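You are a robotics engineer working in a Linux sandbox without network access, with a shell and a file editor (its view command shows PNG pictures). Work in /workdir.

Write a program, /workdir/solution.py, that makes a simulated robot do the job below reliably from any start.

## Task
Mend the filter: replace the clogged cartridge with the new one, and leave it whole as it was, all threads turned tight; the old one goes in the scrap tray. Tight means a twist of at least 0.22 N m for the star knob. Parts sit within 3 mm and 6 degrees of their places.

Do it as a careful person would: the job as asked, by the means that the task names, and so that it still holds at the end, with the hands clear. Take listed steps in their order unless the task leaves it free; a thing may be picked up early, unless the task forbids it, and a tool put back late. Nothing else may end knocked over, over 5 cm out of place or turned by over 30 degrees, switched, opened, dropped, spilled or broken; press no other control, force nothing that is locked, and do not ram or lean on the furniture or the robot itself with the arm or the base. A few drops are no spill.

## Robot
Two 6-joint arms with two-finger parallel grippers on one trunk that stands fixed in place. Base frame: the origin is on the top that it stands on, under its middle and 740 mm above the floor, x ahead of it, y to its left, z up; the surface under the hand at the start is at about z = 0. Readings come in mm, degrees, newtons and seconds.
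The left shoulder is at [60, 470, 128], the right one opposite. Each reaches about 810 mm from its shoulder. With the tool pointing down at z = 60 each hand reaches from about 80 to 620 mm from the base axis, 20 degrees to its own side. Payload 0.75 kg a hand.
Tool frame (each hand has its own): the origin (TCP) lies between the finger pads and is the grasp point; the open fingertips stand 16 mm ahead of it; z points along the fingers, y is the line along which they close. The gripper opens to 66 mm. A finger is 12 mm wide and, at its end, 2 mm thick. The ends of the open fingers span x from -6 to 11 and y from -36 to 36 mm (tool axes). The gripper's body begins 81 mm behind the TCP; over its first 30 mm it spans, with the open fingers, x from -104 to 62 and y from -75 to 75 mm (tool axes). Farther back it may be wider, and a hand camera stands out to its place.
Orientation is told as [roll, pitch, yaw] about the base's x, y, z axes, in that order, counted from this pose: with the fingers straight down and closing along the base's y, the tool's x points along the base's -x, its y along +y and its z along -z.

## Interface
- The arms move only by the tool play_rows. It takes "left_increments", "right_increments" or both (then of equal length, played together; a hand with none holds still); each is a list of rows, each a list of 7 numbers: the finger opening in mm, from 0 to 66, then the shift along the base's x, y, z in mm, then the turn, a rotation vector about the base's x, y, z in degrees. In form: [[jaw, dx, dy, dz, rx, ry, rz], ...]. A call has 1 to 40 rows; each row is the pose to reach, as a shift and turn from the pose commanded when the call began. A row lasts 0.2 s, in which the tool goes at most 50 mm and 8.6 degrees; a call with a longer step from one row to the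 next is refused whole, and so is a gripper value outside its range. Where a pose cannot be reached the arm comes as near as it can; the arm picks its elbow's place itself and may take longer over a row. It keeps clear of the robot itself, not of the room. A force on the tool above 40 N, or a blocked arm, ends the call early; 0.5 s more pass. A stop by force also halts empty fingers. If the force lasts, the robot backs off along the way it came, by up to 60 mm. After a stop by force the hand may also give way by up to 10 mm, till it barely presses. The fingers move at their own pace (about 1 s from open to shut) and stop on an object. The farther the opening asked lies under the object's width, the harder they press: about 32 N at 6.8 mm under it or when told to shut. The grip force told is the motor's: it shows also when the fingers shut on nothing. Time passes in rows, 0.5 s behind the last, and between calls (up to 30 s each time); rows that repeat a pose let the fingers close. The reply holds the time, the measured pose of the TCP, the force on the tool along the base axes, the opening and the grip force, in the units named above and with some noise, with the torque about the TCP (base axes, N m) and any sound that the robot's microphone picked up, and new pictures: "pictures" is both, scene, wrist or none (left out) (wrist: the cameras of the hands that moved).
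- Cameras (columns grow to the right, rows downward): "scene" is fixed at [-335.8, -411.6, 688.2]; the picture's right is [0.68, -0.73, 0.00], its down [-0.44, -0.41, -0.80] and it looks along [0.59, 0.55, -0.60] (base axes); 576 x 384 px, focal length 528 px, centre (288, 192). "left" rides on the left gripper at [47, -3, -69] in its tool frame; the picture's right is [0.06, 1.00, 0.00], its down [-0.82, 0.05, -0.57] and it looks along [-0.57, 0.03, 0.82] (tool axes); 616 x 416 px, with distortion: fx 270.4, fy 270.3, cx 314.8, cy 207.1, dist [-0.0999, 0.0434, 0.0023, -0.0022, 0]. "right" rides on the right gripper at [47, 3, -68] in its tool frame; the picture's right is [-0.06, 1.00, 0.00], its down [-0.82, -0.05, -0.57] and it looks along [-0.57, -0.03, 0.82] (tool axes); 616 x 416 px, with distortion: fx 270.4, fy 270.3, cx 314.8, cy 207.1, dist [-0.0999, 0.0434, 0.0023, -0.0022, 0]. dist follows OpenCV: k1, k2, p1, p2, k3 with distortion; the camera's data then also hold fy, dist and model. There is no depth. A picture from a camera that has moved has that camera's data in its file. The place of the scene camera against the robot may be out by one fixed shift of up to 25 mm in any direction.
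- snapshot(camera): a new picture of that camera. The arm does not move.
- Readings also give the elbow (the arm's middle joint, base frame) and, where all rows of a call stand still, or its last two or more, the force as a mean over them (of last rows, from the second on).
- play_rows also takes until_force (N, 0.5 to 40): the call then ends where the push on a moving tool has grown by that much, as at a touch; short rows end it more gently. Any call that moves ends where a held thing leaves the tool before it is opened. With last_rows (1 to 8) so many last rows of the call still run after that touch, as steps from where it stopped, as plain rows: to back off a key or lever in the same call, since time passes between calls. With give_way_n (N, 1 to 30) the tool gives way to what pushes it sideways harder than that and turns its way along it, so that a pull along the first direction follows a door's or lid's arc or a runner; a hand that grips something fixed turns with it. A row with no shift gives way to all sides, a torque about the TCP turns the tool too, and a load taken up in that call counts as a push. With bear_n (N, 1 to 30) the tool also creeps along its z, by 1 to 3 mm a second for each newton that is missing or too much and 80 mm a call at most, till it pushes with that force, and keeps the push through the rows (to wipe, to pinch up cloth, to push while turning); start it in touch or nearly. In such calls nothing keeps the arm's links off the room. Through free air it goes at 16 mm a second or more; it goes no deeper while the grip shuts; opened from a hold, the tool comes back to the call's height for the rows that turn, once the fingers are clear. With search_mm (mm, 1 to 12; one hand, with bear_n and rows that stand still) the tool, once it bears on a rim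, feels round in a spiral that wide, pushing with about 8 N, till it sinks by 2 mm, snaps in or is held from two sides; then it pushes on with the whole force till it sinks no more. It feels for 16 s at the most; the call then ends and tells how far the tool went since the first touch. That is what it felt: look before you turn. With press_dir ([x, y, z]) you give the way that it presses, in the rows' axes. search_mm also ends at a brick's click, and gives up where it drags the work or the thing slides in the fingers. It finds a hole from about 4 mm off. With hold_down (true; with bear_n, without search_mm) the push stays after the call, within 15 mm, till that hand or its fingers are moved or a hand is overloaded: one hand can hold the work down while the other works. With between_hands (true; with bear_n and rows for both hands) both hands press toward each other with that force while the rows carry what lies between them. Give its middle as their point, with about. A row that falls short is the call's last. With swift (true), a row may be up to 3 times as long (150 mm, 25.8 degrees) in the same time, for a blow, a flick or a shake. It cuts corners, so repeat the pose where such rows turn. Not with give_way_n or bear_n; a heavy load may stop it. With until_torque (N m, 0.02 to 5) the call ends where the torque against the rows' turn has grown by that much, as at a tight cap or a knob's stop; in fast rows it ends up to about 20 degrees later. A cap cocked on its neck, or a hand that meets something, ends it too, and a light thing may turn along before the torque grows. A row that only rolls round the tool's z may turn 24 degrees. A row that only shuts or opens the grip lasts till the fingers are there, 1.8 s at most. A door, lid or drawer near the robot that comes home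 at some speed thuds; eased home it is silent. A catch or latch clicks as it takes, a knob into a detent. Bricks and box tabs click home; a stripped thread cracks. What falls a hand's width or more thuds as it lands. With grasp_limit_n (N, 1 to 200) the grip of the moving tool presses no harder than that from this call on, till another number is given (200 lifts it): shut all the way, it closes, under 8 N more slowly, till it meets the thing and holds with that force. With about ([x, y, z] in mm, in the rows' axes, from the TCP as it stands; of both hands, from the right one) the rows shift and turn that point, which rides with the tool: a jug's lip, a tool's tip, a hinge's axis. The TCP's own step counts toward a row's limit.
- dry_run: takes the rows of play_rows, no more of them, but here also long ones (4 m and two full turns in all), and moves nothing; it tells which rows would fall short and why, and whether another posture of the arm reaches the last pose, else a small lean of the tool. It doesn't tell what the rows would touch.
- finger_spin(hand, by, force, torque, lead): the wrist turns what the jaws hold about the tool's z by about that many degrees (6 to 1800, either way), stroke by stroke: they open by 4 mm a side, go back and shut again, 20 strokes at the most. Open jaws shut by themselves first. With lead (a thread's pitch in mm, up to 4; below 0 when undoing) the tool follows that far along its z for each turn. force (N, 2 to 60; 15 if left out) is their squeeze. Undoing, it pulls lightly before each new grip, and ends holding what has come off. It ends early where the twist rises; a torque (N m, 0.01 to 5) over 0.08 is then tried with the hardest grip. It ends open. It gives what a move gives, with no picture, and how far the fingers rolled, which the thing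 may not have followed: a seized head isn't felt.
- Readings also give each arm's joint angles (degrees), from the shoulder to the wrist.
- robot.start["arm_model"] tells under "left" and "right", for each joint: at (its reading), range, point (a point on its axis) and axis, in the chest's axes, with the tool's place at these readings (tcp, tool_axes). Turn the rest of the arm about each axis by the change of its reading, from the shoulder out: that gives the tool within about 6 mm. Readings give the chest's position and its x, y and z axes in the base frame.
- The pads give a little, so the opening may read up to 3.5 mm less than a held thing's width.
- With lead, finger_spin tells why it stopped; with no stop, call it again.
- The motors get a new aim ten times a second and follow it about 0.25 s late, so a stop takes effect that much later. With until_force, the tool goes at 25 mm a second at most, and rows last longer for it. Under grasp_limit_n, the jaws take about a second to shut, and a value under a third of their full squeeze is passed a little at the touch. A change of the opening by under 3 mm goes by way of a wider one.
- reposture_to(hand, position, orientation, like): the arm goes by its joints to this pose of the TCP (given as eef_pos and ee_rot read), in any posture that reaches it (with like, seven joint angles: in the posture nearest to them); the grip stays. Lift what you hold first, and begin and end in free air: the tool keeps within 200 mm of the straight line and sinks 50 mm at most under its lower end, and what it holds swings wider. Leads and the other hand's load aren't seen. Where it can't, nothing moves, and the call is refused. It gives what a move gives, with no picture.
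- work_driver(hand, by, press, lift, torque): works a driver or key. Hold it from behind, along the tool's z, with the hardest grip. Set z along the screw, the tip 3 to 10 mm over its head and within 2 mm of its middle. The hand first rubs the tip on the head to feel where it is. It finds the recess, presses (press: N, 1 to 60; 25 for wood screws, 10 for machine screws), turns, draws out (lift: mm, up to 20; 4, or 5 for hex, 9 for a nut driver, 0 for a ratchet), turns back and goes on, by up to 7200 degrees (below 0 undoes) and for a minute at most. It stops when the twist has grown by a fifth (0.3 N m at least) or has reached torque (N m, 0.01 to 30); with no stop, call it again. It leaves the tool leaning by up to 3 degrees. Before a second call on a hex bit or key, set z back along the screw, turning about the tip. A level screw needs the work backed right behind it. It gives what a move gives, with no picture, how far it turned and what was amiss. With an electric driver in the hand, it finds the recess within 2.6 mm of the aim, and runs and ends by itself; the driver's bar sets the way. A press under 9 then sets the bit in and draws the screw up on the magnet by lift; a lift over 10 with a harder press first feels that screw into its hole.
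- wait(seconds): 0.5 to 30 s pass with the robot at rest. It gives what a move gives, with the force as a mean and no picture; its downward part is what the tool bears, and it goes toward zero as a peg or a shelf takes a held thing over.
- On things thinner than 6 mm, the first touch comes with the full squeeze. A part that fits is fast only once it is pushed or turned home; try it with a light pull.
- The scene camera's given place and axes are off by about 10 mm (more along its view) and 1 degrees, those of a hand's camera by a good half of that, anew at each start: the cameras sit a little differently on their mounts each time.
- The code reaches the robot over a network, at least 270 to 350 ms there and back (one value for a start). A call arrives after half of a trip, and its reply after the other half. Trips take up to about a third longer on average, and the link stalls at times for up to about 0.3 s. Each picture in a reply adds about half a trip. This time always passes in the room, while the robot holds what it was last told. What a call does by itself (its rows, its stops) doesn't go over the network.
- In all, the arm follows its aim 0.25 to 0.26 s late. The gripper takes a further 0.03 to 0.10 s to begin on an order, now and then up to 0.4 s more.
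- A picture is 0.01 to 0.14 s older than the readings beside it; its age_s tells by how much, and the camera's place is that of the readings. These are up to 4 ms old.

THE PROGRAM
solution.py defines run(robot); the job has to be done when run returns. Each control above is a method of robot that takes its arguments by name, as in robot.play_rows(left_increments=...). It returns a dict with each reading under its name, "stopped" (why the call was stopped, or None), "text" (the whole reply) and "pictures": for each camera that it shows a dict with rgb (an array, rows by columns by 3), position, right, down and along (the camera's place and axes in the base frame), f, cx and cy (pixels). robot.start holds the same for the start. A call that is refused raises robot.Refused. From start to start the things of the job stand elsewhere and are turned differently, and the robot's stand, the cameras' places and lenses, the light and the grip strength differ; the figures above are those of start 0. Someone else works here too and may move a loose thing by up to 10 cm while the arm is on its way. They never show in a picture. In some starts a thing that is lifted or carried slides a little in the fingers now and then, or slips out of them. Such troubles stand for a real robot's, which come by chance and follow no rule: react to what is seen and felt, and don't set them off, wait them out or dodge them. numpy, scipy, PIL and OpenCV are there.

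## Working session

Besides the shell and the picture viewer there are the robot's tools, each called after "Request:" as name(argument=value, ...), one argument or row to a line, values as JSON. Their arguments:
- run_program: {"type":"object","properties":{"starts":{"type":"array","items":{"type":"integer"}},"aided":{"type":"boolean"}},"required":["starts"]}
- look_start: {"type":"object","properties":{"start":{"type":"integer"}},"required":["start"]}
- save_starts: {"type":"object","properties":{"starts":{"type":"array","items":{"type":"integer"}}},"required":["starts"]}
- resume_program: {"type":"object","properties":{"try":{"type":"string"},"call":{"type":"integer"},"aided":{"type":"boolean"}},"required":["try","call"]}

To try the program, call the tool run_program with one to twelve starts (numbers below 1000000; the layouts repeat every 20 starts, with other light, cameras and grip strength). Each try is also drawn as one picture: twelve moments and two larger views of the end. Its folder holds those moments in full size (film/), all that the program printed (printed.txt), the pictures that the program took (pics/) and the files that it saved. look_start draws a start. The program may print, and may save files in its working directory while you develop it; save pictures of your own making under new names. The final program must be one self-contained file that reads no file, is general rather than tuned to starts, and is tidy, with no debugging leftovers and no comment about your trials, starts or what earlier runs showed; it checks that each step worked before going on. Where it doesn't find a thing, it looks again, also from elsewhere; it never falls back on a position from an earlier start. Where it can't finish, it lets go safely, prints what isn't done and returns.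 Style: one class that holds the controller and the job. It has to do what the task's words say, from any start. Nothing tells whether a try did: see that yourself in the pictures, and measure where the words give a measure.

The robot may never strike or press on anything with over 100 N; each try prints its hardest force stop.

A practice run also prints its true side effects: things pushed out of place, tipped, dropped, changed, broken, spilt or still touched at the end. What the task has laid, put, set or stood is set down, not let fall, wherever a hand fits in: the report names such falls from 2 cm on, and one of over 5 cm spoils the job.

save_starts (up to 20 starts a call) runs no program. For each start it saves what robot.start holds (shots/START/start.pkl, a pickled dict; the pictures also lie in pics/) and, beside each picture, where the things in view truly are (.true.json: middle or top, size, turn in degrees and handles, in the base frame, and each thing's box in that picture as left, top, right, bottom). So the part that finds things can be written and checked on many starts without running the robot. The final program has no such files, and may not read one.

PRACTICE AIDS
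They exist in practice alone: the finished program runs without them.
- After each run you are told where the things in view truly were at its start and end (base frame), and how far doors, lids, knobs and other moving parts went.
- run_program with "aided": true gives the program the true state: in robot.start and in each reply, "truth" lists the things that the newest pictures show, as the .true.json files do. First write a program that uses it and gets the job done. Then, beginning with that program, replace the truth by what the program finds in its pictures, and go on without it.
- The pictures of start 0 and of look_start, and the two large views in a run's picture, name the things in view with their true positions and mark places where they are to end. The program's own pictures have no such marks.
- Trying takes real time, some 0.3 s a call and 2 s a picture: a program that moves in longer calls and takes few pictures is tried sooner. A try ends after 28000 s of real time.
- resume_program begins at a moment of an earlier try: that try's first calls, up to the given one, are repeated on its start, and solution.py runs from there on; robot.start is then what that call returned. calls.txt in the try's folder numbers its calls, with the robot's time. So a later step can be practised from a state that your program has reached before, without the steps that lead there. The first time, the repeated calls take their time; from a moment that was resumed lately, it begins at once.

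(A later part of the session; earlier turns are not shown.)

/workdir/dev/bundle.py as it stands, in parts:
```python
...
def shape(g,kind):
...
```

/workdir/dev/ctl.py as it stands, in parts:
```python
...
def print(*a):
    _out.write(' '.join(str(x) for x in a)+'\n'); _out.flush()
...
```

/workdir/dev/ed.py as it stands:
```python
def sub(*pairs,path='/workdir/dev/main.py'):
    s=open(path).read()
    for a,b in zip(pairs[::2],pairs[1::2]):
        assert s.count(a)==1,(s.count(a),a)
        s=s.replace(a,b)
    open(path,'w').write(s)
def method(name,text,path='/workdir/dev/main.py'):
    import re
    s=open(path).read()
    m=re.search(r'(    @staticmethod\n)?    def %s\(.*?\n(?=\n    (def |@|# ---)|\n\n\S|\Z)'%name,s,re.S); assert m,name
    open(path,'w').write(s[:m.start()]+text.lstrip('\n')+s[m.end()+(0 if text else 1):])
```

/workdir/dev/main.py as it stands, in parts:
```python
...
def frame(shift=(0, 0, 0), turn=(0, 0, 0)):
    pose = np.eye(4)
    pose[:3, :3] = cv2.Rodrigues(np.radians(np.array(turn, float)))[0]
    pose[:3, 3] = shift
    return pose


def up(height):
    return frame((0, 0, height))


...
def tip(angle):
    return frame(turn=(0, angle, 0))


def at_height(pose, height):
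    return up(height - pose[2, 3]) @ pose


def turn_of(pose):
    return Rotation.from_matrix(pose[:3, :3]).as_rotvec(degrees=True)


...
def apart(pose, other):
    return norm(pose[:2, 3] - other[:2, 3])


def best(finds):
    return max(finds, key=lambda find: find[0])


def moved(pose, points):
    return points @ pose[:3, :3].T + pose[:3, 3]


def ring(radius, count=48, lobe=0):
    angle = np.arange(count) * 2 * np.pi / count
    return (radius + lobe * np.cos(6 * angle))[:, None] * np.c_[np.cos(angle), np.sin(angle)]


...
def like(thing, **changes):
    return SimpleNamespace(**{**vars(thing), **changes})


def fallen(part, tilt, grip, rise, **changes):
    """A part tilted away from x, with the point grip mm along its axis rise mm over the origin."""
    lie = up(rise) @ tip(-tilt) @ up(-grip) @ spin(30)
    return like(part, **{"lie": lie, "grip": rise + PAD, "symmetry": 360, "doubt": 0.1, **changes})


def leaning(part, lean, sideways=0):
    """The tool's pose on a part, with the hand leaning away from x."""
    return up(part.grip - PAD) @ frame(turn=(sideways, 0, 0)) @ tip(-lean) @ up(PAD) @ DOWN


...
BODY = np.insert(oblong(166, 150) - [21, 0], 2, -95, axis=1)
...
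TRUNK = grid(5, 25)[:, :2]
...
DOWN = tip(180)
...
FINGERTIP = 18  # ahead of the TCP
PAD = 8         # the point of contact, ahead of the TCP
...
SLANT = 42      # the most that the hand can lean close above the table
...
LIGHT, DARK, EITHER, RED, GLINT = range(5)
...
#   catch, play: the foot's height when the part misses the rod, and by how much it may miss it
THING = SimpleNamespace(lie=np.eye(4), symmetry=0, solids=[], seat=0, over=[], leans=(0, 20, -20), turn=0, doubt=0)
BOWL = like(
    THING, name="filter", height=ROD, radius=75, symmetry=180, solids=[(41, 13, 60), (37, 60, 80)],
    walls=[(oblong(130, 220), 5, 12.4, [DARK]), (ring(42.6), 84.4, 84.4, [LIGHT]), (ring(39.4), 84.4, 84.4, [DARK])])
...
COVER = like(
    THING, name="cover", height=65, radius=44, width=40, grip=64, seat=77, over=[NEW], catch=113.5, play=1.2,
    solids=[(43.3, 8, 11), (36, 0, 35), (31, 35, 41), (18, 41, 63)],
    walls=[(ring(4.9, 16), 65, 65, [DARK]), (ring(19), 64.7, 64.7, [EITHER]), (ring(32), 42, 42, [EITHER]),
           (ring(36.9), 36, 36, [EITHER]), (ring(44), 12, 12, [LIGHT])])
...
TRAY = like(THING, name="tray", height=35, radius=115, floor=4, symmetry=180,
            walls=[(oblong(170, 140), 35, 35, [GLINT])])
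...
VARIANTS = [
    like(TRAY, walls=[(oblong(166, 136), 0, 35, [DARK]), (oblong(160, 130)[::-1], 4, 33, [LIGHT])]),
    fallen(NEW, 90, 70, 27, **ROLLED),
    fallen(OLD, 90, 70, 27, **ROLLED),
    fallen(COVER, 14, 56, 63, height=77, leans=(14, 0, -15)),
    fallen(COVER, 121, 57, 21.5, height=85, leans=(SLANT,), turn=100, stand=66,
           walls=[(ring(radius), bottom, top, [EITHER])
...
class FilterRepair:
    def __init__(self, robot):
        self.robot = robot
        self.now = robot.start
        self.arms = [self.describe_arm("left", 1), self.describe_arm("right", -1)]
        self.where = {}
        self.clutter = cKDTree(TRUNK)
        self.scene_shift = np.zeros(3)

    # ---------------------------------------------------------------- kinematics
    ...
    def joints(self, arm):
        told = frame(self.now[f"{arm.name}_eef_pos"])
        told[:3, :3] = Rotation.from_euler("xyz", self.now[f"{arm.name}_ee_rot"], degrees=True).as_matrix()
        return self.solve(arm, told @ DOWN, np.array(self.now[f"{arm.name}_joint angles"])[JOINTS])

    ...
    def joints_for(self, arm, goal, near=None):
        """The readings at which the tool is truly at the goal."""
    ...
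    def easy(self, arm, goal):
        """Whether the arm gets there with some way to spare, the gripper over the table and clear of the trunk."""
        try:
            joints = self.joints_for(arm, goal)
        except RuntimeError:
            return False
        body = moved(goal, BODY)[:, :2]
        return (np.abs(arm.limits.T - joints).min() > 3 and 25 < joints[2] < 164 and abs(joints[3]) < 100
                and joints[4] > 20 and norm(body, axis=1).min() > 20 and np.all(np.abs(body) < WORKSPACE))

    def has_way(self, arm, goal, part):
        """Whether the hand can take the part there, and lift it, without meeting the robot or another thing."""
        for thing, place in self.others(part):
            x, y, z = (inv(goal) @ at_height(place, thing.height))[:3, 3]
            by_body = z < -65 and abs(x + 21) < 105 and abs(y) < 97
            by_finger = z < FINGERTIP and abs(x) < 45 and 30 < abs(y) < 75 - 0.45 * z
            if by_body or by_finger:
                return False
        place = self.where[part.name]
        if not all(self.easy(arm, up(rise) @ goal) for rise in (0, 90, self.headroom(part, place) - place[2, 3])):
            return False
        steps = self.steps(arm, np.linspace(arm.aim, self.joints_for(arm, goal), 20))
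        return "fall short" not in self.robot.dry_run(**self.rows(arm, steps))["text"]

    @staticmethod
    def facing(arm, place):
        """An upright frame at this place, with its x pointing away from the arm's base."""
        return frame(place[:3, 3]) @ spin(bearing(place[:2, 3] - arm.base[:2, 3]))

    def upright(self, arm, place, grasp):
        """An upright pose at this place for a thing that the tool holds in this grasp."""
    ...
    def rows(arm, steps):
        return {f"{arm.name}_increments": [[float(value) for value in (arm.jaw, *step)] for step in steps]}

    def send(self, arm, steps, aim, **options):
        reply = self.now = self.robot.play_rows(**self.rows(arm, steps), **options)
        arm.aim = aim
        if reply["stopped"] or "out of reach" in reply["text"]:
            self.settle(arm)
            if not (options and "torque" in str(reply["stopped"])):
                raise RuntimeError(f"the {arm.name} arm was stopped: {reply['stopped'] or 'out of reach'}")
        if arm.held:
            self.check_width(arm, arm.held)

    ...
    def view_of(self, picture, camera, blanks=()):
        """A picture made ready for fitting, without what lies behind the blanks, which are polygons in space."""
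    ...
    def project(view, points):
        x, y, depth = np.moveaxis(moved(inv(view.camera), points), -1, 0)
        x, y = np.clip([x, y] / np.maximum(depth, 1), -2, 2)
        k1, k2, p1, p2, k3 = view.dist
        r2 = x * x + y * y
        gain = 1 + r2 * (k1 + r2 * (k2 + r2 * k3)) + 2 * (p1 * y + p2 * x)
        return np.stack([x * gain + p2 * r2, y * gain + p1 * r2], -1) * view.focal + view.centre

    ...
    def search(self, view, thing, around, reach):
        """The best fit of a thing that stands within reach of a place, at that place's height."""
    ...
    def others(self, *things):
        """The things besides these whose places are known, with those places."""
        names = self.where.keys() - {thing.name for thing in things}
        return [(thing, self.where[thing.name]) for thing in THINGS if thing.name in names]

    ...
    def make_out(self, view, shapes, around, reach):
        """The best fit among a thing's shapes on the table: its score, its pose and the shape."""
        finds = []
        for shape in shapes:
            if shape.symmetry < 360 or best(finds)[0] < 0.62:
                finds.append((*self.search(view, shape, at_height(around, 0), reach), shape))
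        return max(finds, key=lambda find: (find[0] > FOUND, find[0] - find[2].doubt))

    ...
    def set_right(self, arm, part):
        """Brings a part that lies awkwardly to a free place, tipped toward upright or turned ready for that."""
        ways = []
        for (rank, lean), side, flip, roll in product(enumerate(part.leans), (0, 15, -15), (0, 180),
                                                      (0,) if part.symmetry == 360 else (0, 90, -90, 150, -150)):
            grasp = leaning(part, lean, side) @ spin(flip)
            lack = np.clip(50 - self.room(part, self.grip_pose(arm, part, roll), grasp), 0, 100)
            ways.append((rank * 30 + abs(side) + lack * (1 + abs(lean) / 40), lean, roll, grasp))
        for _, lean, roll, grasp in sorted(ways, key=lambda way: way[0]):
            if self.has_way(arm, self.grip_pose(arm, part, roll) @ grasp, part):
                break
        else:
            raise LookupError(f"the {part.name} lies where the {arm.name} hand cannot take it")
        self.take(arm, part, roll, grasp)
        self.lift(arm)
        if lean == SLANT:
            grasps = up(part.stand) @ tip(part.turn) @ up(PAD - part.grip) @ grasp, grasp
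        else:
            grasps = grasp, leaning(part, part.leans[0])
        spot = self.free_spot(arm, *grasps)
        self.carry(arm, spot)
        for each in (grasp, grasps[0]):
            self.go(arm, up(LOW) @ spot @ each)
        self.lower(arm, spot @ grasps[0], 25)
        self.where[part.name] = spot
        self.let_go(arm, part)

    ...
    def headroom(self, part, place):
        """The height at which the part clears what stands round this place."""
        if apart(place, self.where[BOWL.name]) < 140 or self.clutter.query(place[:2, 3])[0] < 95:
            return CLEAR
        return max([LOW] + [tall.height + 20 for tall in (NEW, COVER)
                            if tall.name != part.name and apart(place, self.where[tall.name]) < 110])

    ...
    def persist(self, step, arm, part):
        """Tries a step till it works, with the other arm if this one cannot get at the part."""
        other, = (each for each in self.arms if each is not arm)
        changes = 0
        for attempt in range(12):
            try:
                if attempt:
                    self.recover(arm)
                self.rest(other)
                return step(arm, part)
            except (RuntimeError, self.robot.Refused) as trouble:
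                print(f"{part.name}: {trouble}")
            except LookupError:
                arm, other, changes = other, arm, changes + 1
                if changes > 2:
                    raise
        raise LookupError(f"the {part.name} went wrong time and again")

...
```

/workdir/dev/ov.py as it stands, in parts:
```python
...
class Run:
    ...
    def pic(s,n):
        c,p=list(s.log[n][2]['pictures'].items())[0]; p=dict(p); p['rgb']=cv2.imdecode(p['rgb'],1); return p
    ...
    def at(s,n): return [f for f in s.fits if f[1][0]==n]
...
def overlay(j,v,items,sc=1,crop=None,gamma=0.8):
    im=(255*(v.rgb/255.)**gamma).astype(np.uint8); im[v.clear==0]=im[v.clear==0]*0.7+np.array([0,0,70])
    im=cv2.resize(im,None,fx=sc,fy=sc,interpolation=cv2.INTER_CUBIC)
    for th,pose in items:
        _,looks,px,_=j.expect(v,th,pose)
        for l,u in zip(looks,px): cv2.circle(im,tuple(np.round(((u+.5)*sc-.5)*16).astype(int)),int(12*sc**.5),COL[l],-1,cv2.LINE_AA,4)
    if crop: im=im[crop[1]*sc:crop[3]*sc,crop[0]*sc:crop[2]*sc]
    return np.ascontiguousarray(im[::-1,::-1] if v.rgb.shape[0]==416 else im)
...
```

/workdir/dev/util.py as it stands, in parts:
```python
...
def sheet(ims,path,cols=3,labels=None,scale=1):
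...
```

```bash
cd /workdir/dev; cat > /tmp/e.py <<'E'
import sys; sys.path.insert(0,'/workdir/dev')
from ed import *
sub('''    return up(part.grip - PAD) @ frame(turn=(sideways, 0, 0)) @ tip(-lean) @ up(PAD) @ DOWN''',
'''    return frame((0, part.aside, part.grip - PAD), (sideways, 0, 0)) @ tip(-lean) @ up(PAD) @ DOWN''',
'''THING = SimpleNamespace(lie=np.eye(4), symmetry=0, solids=[], seat=0, over=[], leans=(0, 20, -20), turn=0, doubt=0)''',
'''THING = SimpleNamespace(lie=np.eye(4), symmetry=0, solids=[], seat=0, over=[],
                        ground=0, doubt=0, aside=0, leans=(0, 20, -20), turn=0)''',
'''    like(TRAY, walls=''','''    like(BOWL, walls=BOWL.walls[:1], doubt=1),
    like(TRAY, walls=''',
'''    fallen(COVER, 14, 56, 63, height=77, leans=(14, 0, -15)),
''','''    fallen(COVER, 14, 56, 63, height=77, leans=(14, 0, -15), turn=14, stand=56),
    fallen(COVER, 40, 56, 67, height=87, leans=(40, 20, 0), turn=40, stand=56, ground=85),
    fallen(COVER, 180, 9, 56, leans=(30, 10), turn=59, stand=46, width=12, aside=38, symmetry=0, doubt=0, solids=[],
           walls=[(ring(radius), z, z, [EITHER]) for radius, z in ((32, 0), (37, 0), (44, 7))]),
''',
'''and joints[4] > 20 and''','''and joints[4] > 12 and''',
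'''        if lean == SLANT:
''','''        if 0 < part.turn <= lean + 58:
''',
'''self.search(view, shape, at_height(around, 0), reach), shape))''','''self.search(view, shape, at_height(around, shape.ground), reach), shape))''',
'''        self.clutter = cKDTree(TRUNK)
''','''        self.clutter = cKDTree(TRUNK)
        self.knocks = []
''',
'''            if not (options and "torque" in str(reply["stopped"])):
''','''            if "force" in str(reply["stopped"]):
                self.knocks.append(self.pose(arm))
            if not (options and "torque" in str(reply["stopped"])):
''',
'''                print(f"{part.name}: {trouble}")
''','''                print(f"{part.name}: {trouble}")
                if len(self.knocks) > 3:
                    break
''')
method('has_way','''
    def has_way(self, arm, goal, part):
        """Whether the hand can take the part there, and lift it, without meeting the robot or another thing."""
        for thing, place in self.others(part):
            x, y, z = (inv(goal) @ at_height(place, thing.height))[:3, 3]
            by_body = z < -72 and abs(x + 21) < 105 and abs(y) < 97
            by_finger = z < FINGERTIP and abs(x) < 45 and 30 < abs(y) < 75 - 0.45 * z
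            if by_body or by_finger:
                return False
        body = moved(goal, BODY)
        if self.clutter.query(body[:, :2] - body[:, 2:] * [0.42, 0])[0].min() < 6:  # what is tall stands farther back
            return False
        if any(apart(goal, knock) < 20 and norm(turn_of(inv(goal) @ knock)) < 35 for knock in self.knocks):
            return False
        place = self.where[part.name]
        if not all(self.easy(arm, up(rise) @ goal) for rise in (0, 90, self.headroom(part, place) - place[2, 3])):
            return False
        steps = self.steps(arm, np.linspace(arm.aim, self.joints_for(arm, goal), 20))
        return "fall short" not in self.robot.dry_run(**self.rows(arm, steps))["text"]
''')
E
python /tmp/e.py; cat > t26.py <<'E'
from ov import *
import time
ims=[];L=[]
for st,ns in((19,(160,164,166,168)),(17,(441,)),(18,(222,224,226,228,230))):
    R=Run(26,st); j=R.j; m,state=[s for s in R.states if s[0]<ns[0]][-1]; vars(j).update(state)
    for n in ns:
        while not R.at(n) or R.pic(n)['rgb'].shape[0]!=416: n+=1
        f=R.at(n)[0]; v=j.view_of(R.pic(n),*f[1][1:]); t=f[5].get('filter cover')
        if not t: continue
        res=[(*j.search(v,s,frame((*t['centre'][:2],s.ground)),120),s) for s in [COVER]+[s for s in VARIANTS if s.name=='cover']]
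        sc,pose,s=best(res)
        print(st,n,t['centre'],t['tilt'],' '.join('%.2f'%r[0] for r in res),(pose@s.lie@up(32.5))[:3,3],pose[2,3].round(1), 'plate %.2f'%j.search(v,VARIANTS[0],j.where['filter'],120)[0])
        c=j.project(v,(pose@s.lie@up(30))[:3,3]).astype(int).clip(75,[540,340]); v.rgb=R.pic(n)['rgb']
        ims.append(overlay(j,v,[(s,pose)],3,(c[0]-75,c[1]-75,c[0]+75,c[1]+75))); L.append(f'{st}#{n} {sc:.2f}')
sheet(ims,'/tmp/a.png',4,L)
E
OMP_NUM_THREADS=1 python t26.py; grep -h "stopped=" ../runs/025_start5*/out.txt | head -2 | cut -c1-250
```

```text
19 160 [198.0, -20.0, 134.0] 40 0.12 0.16 0.61 0.18 0.27 [203.6 -24.8 133.4] 84.3 plate 0.52
19 164 [198.0, -20.0, 134.0] 40 0.12 0.18 0.64 0.23 0.31 [204.2 -25.8 133.7] 84.6 plate 0.55
19 166 [198.0, -20.0, 134.0] 40 0.09 0.14 0.62 0.22 0.25 [203.9 -24.7 134.7] 85.6 plate 0.50
19 168 [198.0, -20.0, 134.0] 40 0.13 0.14 0.62 0.21 0.25 [204.2 -24.8 134.6] 85.5 plate 0.62
17 443 [196.0, -20.0, 134.0] 39 0.12 0.12 0.67 0.15 0.24 [192.6 -13.3 134.4] 85.5 plate 0.70
18 222 [182.0, -254.0, 33.0] 180 0.24 0.25 0.25 0.41 0.37 [ 181.4 -248.3   34.9] 2.4 plate 0.34
18 224 [182.0, -254.0, 33.0] 180 0.31 0.26 0.29 0.47 0.36 [ 179.1 -249.4   33.5] 1.0 plate 0.56
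18 226 [182.0, -254.0, 33.0] 180 0.28 0.28 0.30 0.44 0.44 [ 179.4 -249.2   33.1] 0.6 plate 0.46
18 228 [182.0, -254.0, 33.0] 180 0.30 0.25 0.33 0.41 0.41 [ 184.2 -230.9   34.8] 0.6 plate 0.48
18 232 [182.0, -254.0, 33.0] 180 0.12 0.08 0.26 0.13 0.23 [ 221.3 -276.7  133.9] 84.9 plate 0.59
```

View /tmp/a.png

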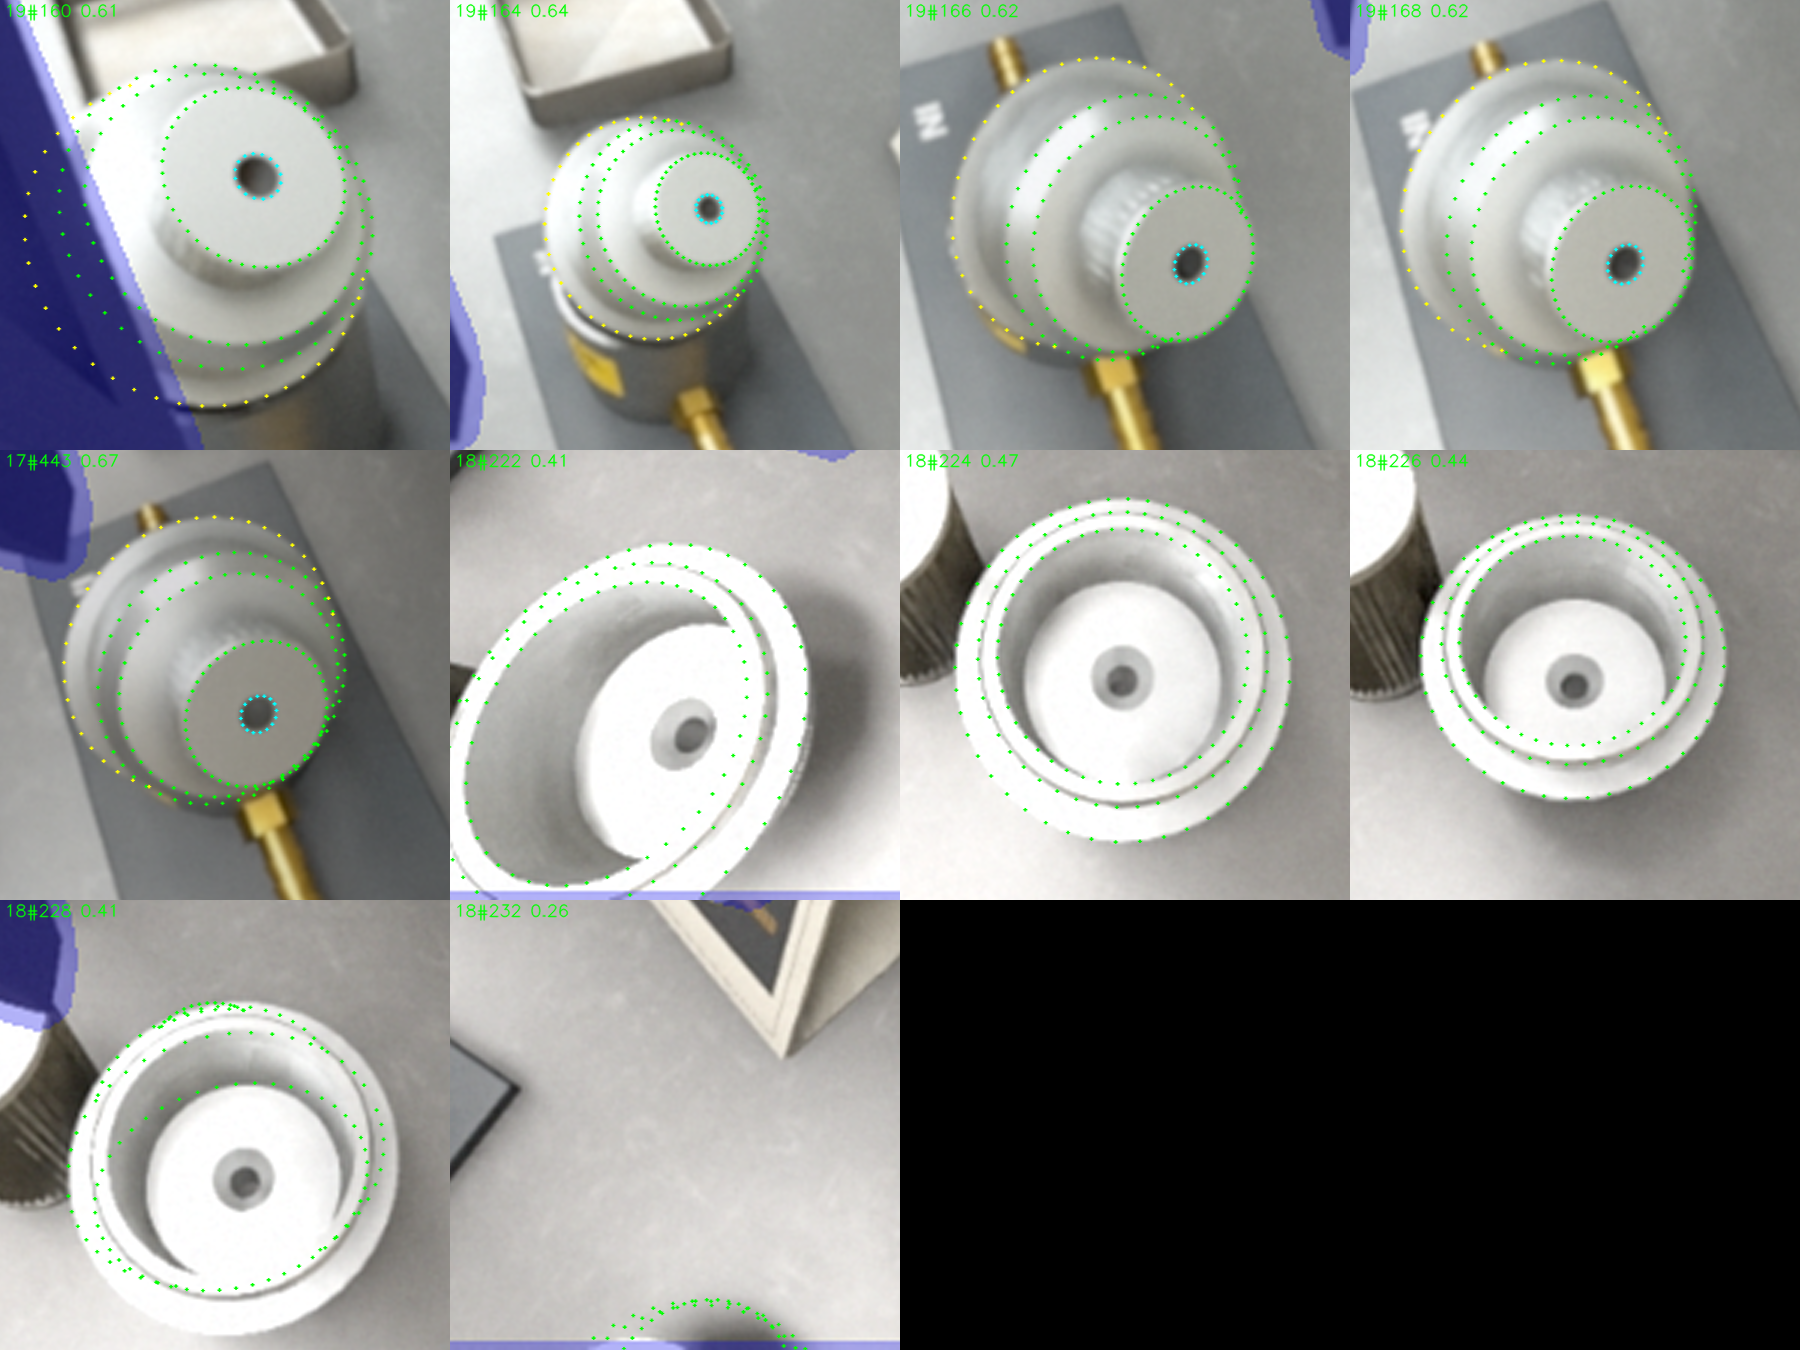

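```bash
cd /workdir/dev; sed -i 's/aside=38, symmetry=0, doubt=0, solids=\[\]/aside=38, symmetry=0, doubt=0.05, solids=[]/' main.py; cat replay.py | head -30; cat > t19.py <<'E'
from ov import *
import collections
out=collections.defaultdict(list)
for d in sorted(glob.glob('/workdir/runs/025_start*')):
    st=d.split('start')[1]; R=Run(25,st); j=R.j; seen=set()
    for f in R.fits:
        th=f[2][0]; n=f[1][0]
        if f[0]=='search' and f[2][2]==120 and th.name in('cover',) and n not in seen:
            seen.add(n); vars(j).update([s for s in R.states if s[0]<n][-1][1])
            v=j.view_of(R.pic(n),*f[1][1:])
            print(st,n,' '.join('%.2f'%j.search(v,s,at_height(f[2][1],s.ground),120)[0] for s in [COVER]+[s for s in VARIANTS if s.name=='cover']))
E
OMP_NUM_THREADS=1 python t19.py; sed -n 213,219p ../runs/026_start18/calls.txt | cut -c1-150; head -3 ../runs/026_start18/calls.txt | cut -c1-200
```

```text
from ov import *
import main
PARTS={p.name:p for p in (NEW,OLD,COVER,KNOB,TRAY)}
names=sys.argv[1].split(',')
for spec in sys.argv[2:]:
    run,st=spec.split(':'); R=Run(int(run),st); j=R.j
    for kind,meta,a,k,r,truth in R.fits:
        nm=getattr(a[0],'name','')
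        if nm[:3] not in names: continue
        v=R.view(meta); sc,p=getattr(j,kind)(v,PARTS[nm],*a[1:],**k); ex=''
        if 'cartr' in nm:
            c=np.median(j.sample(v.rgb,j.project(v, moved(r[1], np.insert(ring(18, 16), 2, 90, axis=1)))),0); ex='r/b %.2f'%(c[0]/c[2])
        print(st,meta[0],kind[:4],nm[:5],'%.2f -> %.2f'%(r[0],sc),(p-r[1])[:3,3],np.degrees((p-r[1])[:2,2]),ex)
56 237 0.71 0.41 0.23 0.35 0.50
57 230 0.75 0.43 0.23 0.44 0.49
58 247 0.75 0.44 0.26 0.46 0.49
59 231 0.71 0.42 0.21 0.26 0.33
60 248 0.75 0.41 0.23 0.39 0.47
61 236 0.75 0.41 0.23 0.41 0.45
62 242 0.72 0.41 0.29 0.43 0.45
62 255 0.72 0.43 0.27 0.36 0.42
62 257 0.75 0.45 0.26 0.39 0.42
63 237 0.76 0.43 0.34 0.43 0.51
65 228 0.74 0.40 0.21 0.34 0.45
66 247 0.76 0.42 0.30 0.39 0.46
67 242 0.75 0.42 0.26 0.33 0.46
68 238 0.72 0.40 0.22 0.38 0.44
68 251 0.73 0.44 0.22 0.38 0.43
68 253 0.75 0.43 0.29 0.38 0.50
213 496.7 s play_rows
214 499.2 s play_rows
215 500.5 s play_rows
216 501.8 s play_rows
217 502.8 s play_rows
218 505.3 s play_rows
219 507.8 s play_rows
1 0.2 s snapshot
2 1.6 s reposture_to
3 6.3 s play_rows
```

```bash
cd /workdir; ls; ls dev; wc -l dev/main.py; cat dev/mk.sh; cat dev/wrap.py | head -120
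```

```text
dev
pics
runs
shots
solution.py
start0
base.py
base2.py
bundle.py
cal0.pkl
cal1.pkl
clr.py
ctl.py
dr.py
drop.py
drop2.py
drop3.py
e1.py
e10.py
e2.py
e3.py
e30.py
e31.py
e32.py
e4.py
e5.py
e6.py
e7.py
e8.py
e9.py
ed.py
f.sh
fing.pkl
fing.py
fit0.pkl
fit0.py
fit1.pkl
fit1.py
fric.py
geo.py
kin.py
kin2.py
kin3.pkl
kin3.py
main.py
main_v1.py
main_v2.py
main_v3.py
main_v4.py
main_v5.py
mk.sh
mv.py
out.txt
ov.py
raw.py
reach.py
replay.py
s2.sh
samp.py
show.sh
slips.py
t1.py
t10.py
t11.py
t12.py
t13.py
t14.py
t15.py
t16.py
t17.py
t18.py
t19.py
t2.py
t20.py
t21.py
t22.py
t23.py
t24.py
t25.py
t26.py
t3.py
t4.py
t5.py
t6.py
t7.py
t8.py
t9.py
truth.pkl
util.py
v0.py
wig.py
wrap.py
1148 dev/main.py
cat /workdir/dev/main.py /workdir/dev/wrap.py > /workdir/solution.py && cd /tmp && python -c "
import sys; sys.path.insert(0,'/workdir'); sys.dont_write_bytecode=True; import solution"


import pickle, time, traceback, copy
np.set_printoptions(precision=1, suppress=True, linewidth=200)
OUTF = open("out.txt", "w")


def strip(o):
    o = dict(o)
    o["pictures"] = {c: {**p, "rgb": cv2.imencode(".png", p["rgb"])[1]} for c, p in (o.get("pictures") or {}).items()}
    return o


class Tap:
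    def __init__(s, robot):
        s.r, s.start, s.Refused = robot, robot.start, robot.Refused
        s.log, s.clock, s.truth = [("start", {}, strip(robot.start))], 0, {}

    def __getattr__(s, name):
        def call(**kw):
            try:
                o = getattr(s.r, name)(**kw)
            except s.Refused as e:
                print("REFUSED", name, e, file=OUTF, flush=True)
                raise
            s.log.append((name, kw, strip(o)))
            s.clock = o.get("clock", s.clock)
            if o.get("stopped") or o.get("heard"):
                print(f"   !! #{len(s.log) - 1} stopped={o.get('stopped')} heard={o.get('heard')}", file=OUTF, flush=True)
            if o.get("pictures"):
                s.truth = {t["name"]: t for t in o.get("truth") or []}
            return o
        return call


TRUE = {"filter": "oil filter bowl", "knob": "star knob", "tray": "scrap tray", "cover": "filter cover"}


def short(x):
    if callable(x):
        return "fn"
    if isinstance(x, SimpleNamespace):
        return getattr(x, "name", "view")
    if isinstance(x, np.ndarray) and x.shape == (4, 4):
        z = x[:3, 2] * np.sign(x[2, 2])
        return f"{x[:3, 3]}t{np.degrees(z[:2])}b{bearing(x[:, 0]):.0f}"
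    if isinstance(x, (tuple, list)):
        return "(" + ",".join(short(y) for y in x[:6]) + ")"
    if isinstance(x, (float, np.floating)):
        return f"{x:.2f}"
    return str(x)


class Dev(FilterRepair):
    depth = 0
    fits = []
    states = []

    def say(self, text):
        print(f"#{len(self.robot.log) - 1:4d} {self.robot.clock:5.0f}s " + "  " * self.depth + text, file=OUTF, flush=True)

    def view_of(self, picture, camera, blanks=()):
        view = super().view_of(picture, camera, blanks)
        view.meta = (len(self.robot.log) - 1, camera, blanks)
        return view

    def feel(self, arm):
        n = self.now
        return (f"{short(self.pose(arm))} F{np.array(n[arm.name + '_contact_force'])} Tz {n[arm.name + '_wrist_torque'][2]:.2f}"
                f" w {n[arm.name + '_gripper_width']:.1f}")


def traced(name, enter):
    def method(self, *a, **k):
        args = ",".join(short(x) for x in a if short(x) != "view" and not (name in ("best_fit", "learn_errors") and isinstance(x, list)))
        if name == "persist":
            Dev.states.append((len(self.robot.log) - 1, copy.deepcopy({k: v for k, v in vars(self).items() if k not in ("robot", "now")})))
        if enter:
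            self.say(f"{name}({args})")
        self.depth += 1
        try:
            r = getattr(FilterRepair, name)(self, *a, **k)
        except Exception as e:
            self.depth -= 1
            self.say(f"{name} RAISED {type(e).__name__} {e}")
            raise
        self.depth -= 1
        if not enter:
            extra = ""
            if name in ("search", "check_hold", "locate_rod"):
                thing = a[1] if name == "search" else a[0].held if name == "check_hold" else BOWL
                t = self.robot.truth.get(TRUE.get(thing.name, thing.name))
                if name == "locate_rod":
                    extra = " " + short(self.where["filter"])
                if t:
                    extra += f"  TRUE {np.array(t.get('centre', t.get('top')))}"
                if name == "check_hold":
                    extra += f" sc {self.last_score:.2f} hold {short(a[0].hold)} F{np.array(self.now[a[0].name + '_contact_force'])}"
            elif a and hasattr(a[0], "axes") and r is None:
                r = self.feel(a[0])
            self.say(f"{name}({args}) -> {short(r)}{extra}")
        if name in ("search", "best_fit"):
            self.last_score = r[0]
        if name == "search":
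            Dev.fits.append((name, a[0].meta, a[1:], k, r, self.robot.truth))
        return r
    setattr(Dev, name, method)


def logged_fit(self, view, thing, guess, *a, **k):
    r = FilterRepair.fit(self, view, thing, guess, *a, **k)
    if traceback.extract_stack(limit=2)[0].name != "<genexpr>":
        self.last_score = r[0]
        Dev.fits.append(("fit", view.meta, (thing, guess, *a), k, r, self.robot.truth))
    return r


def logged_best(self, view, thing, guesses, *a, **k):
    r = FilterRepair.best_fit(self, view, thing, guesses, *a, **k)
    if traceback.extract_stack(limit=2)[0].name != "search":
```

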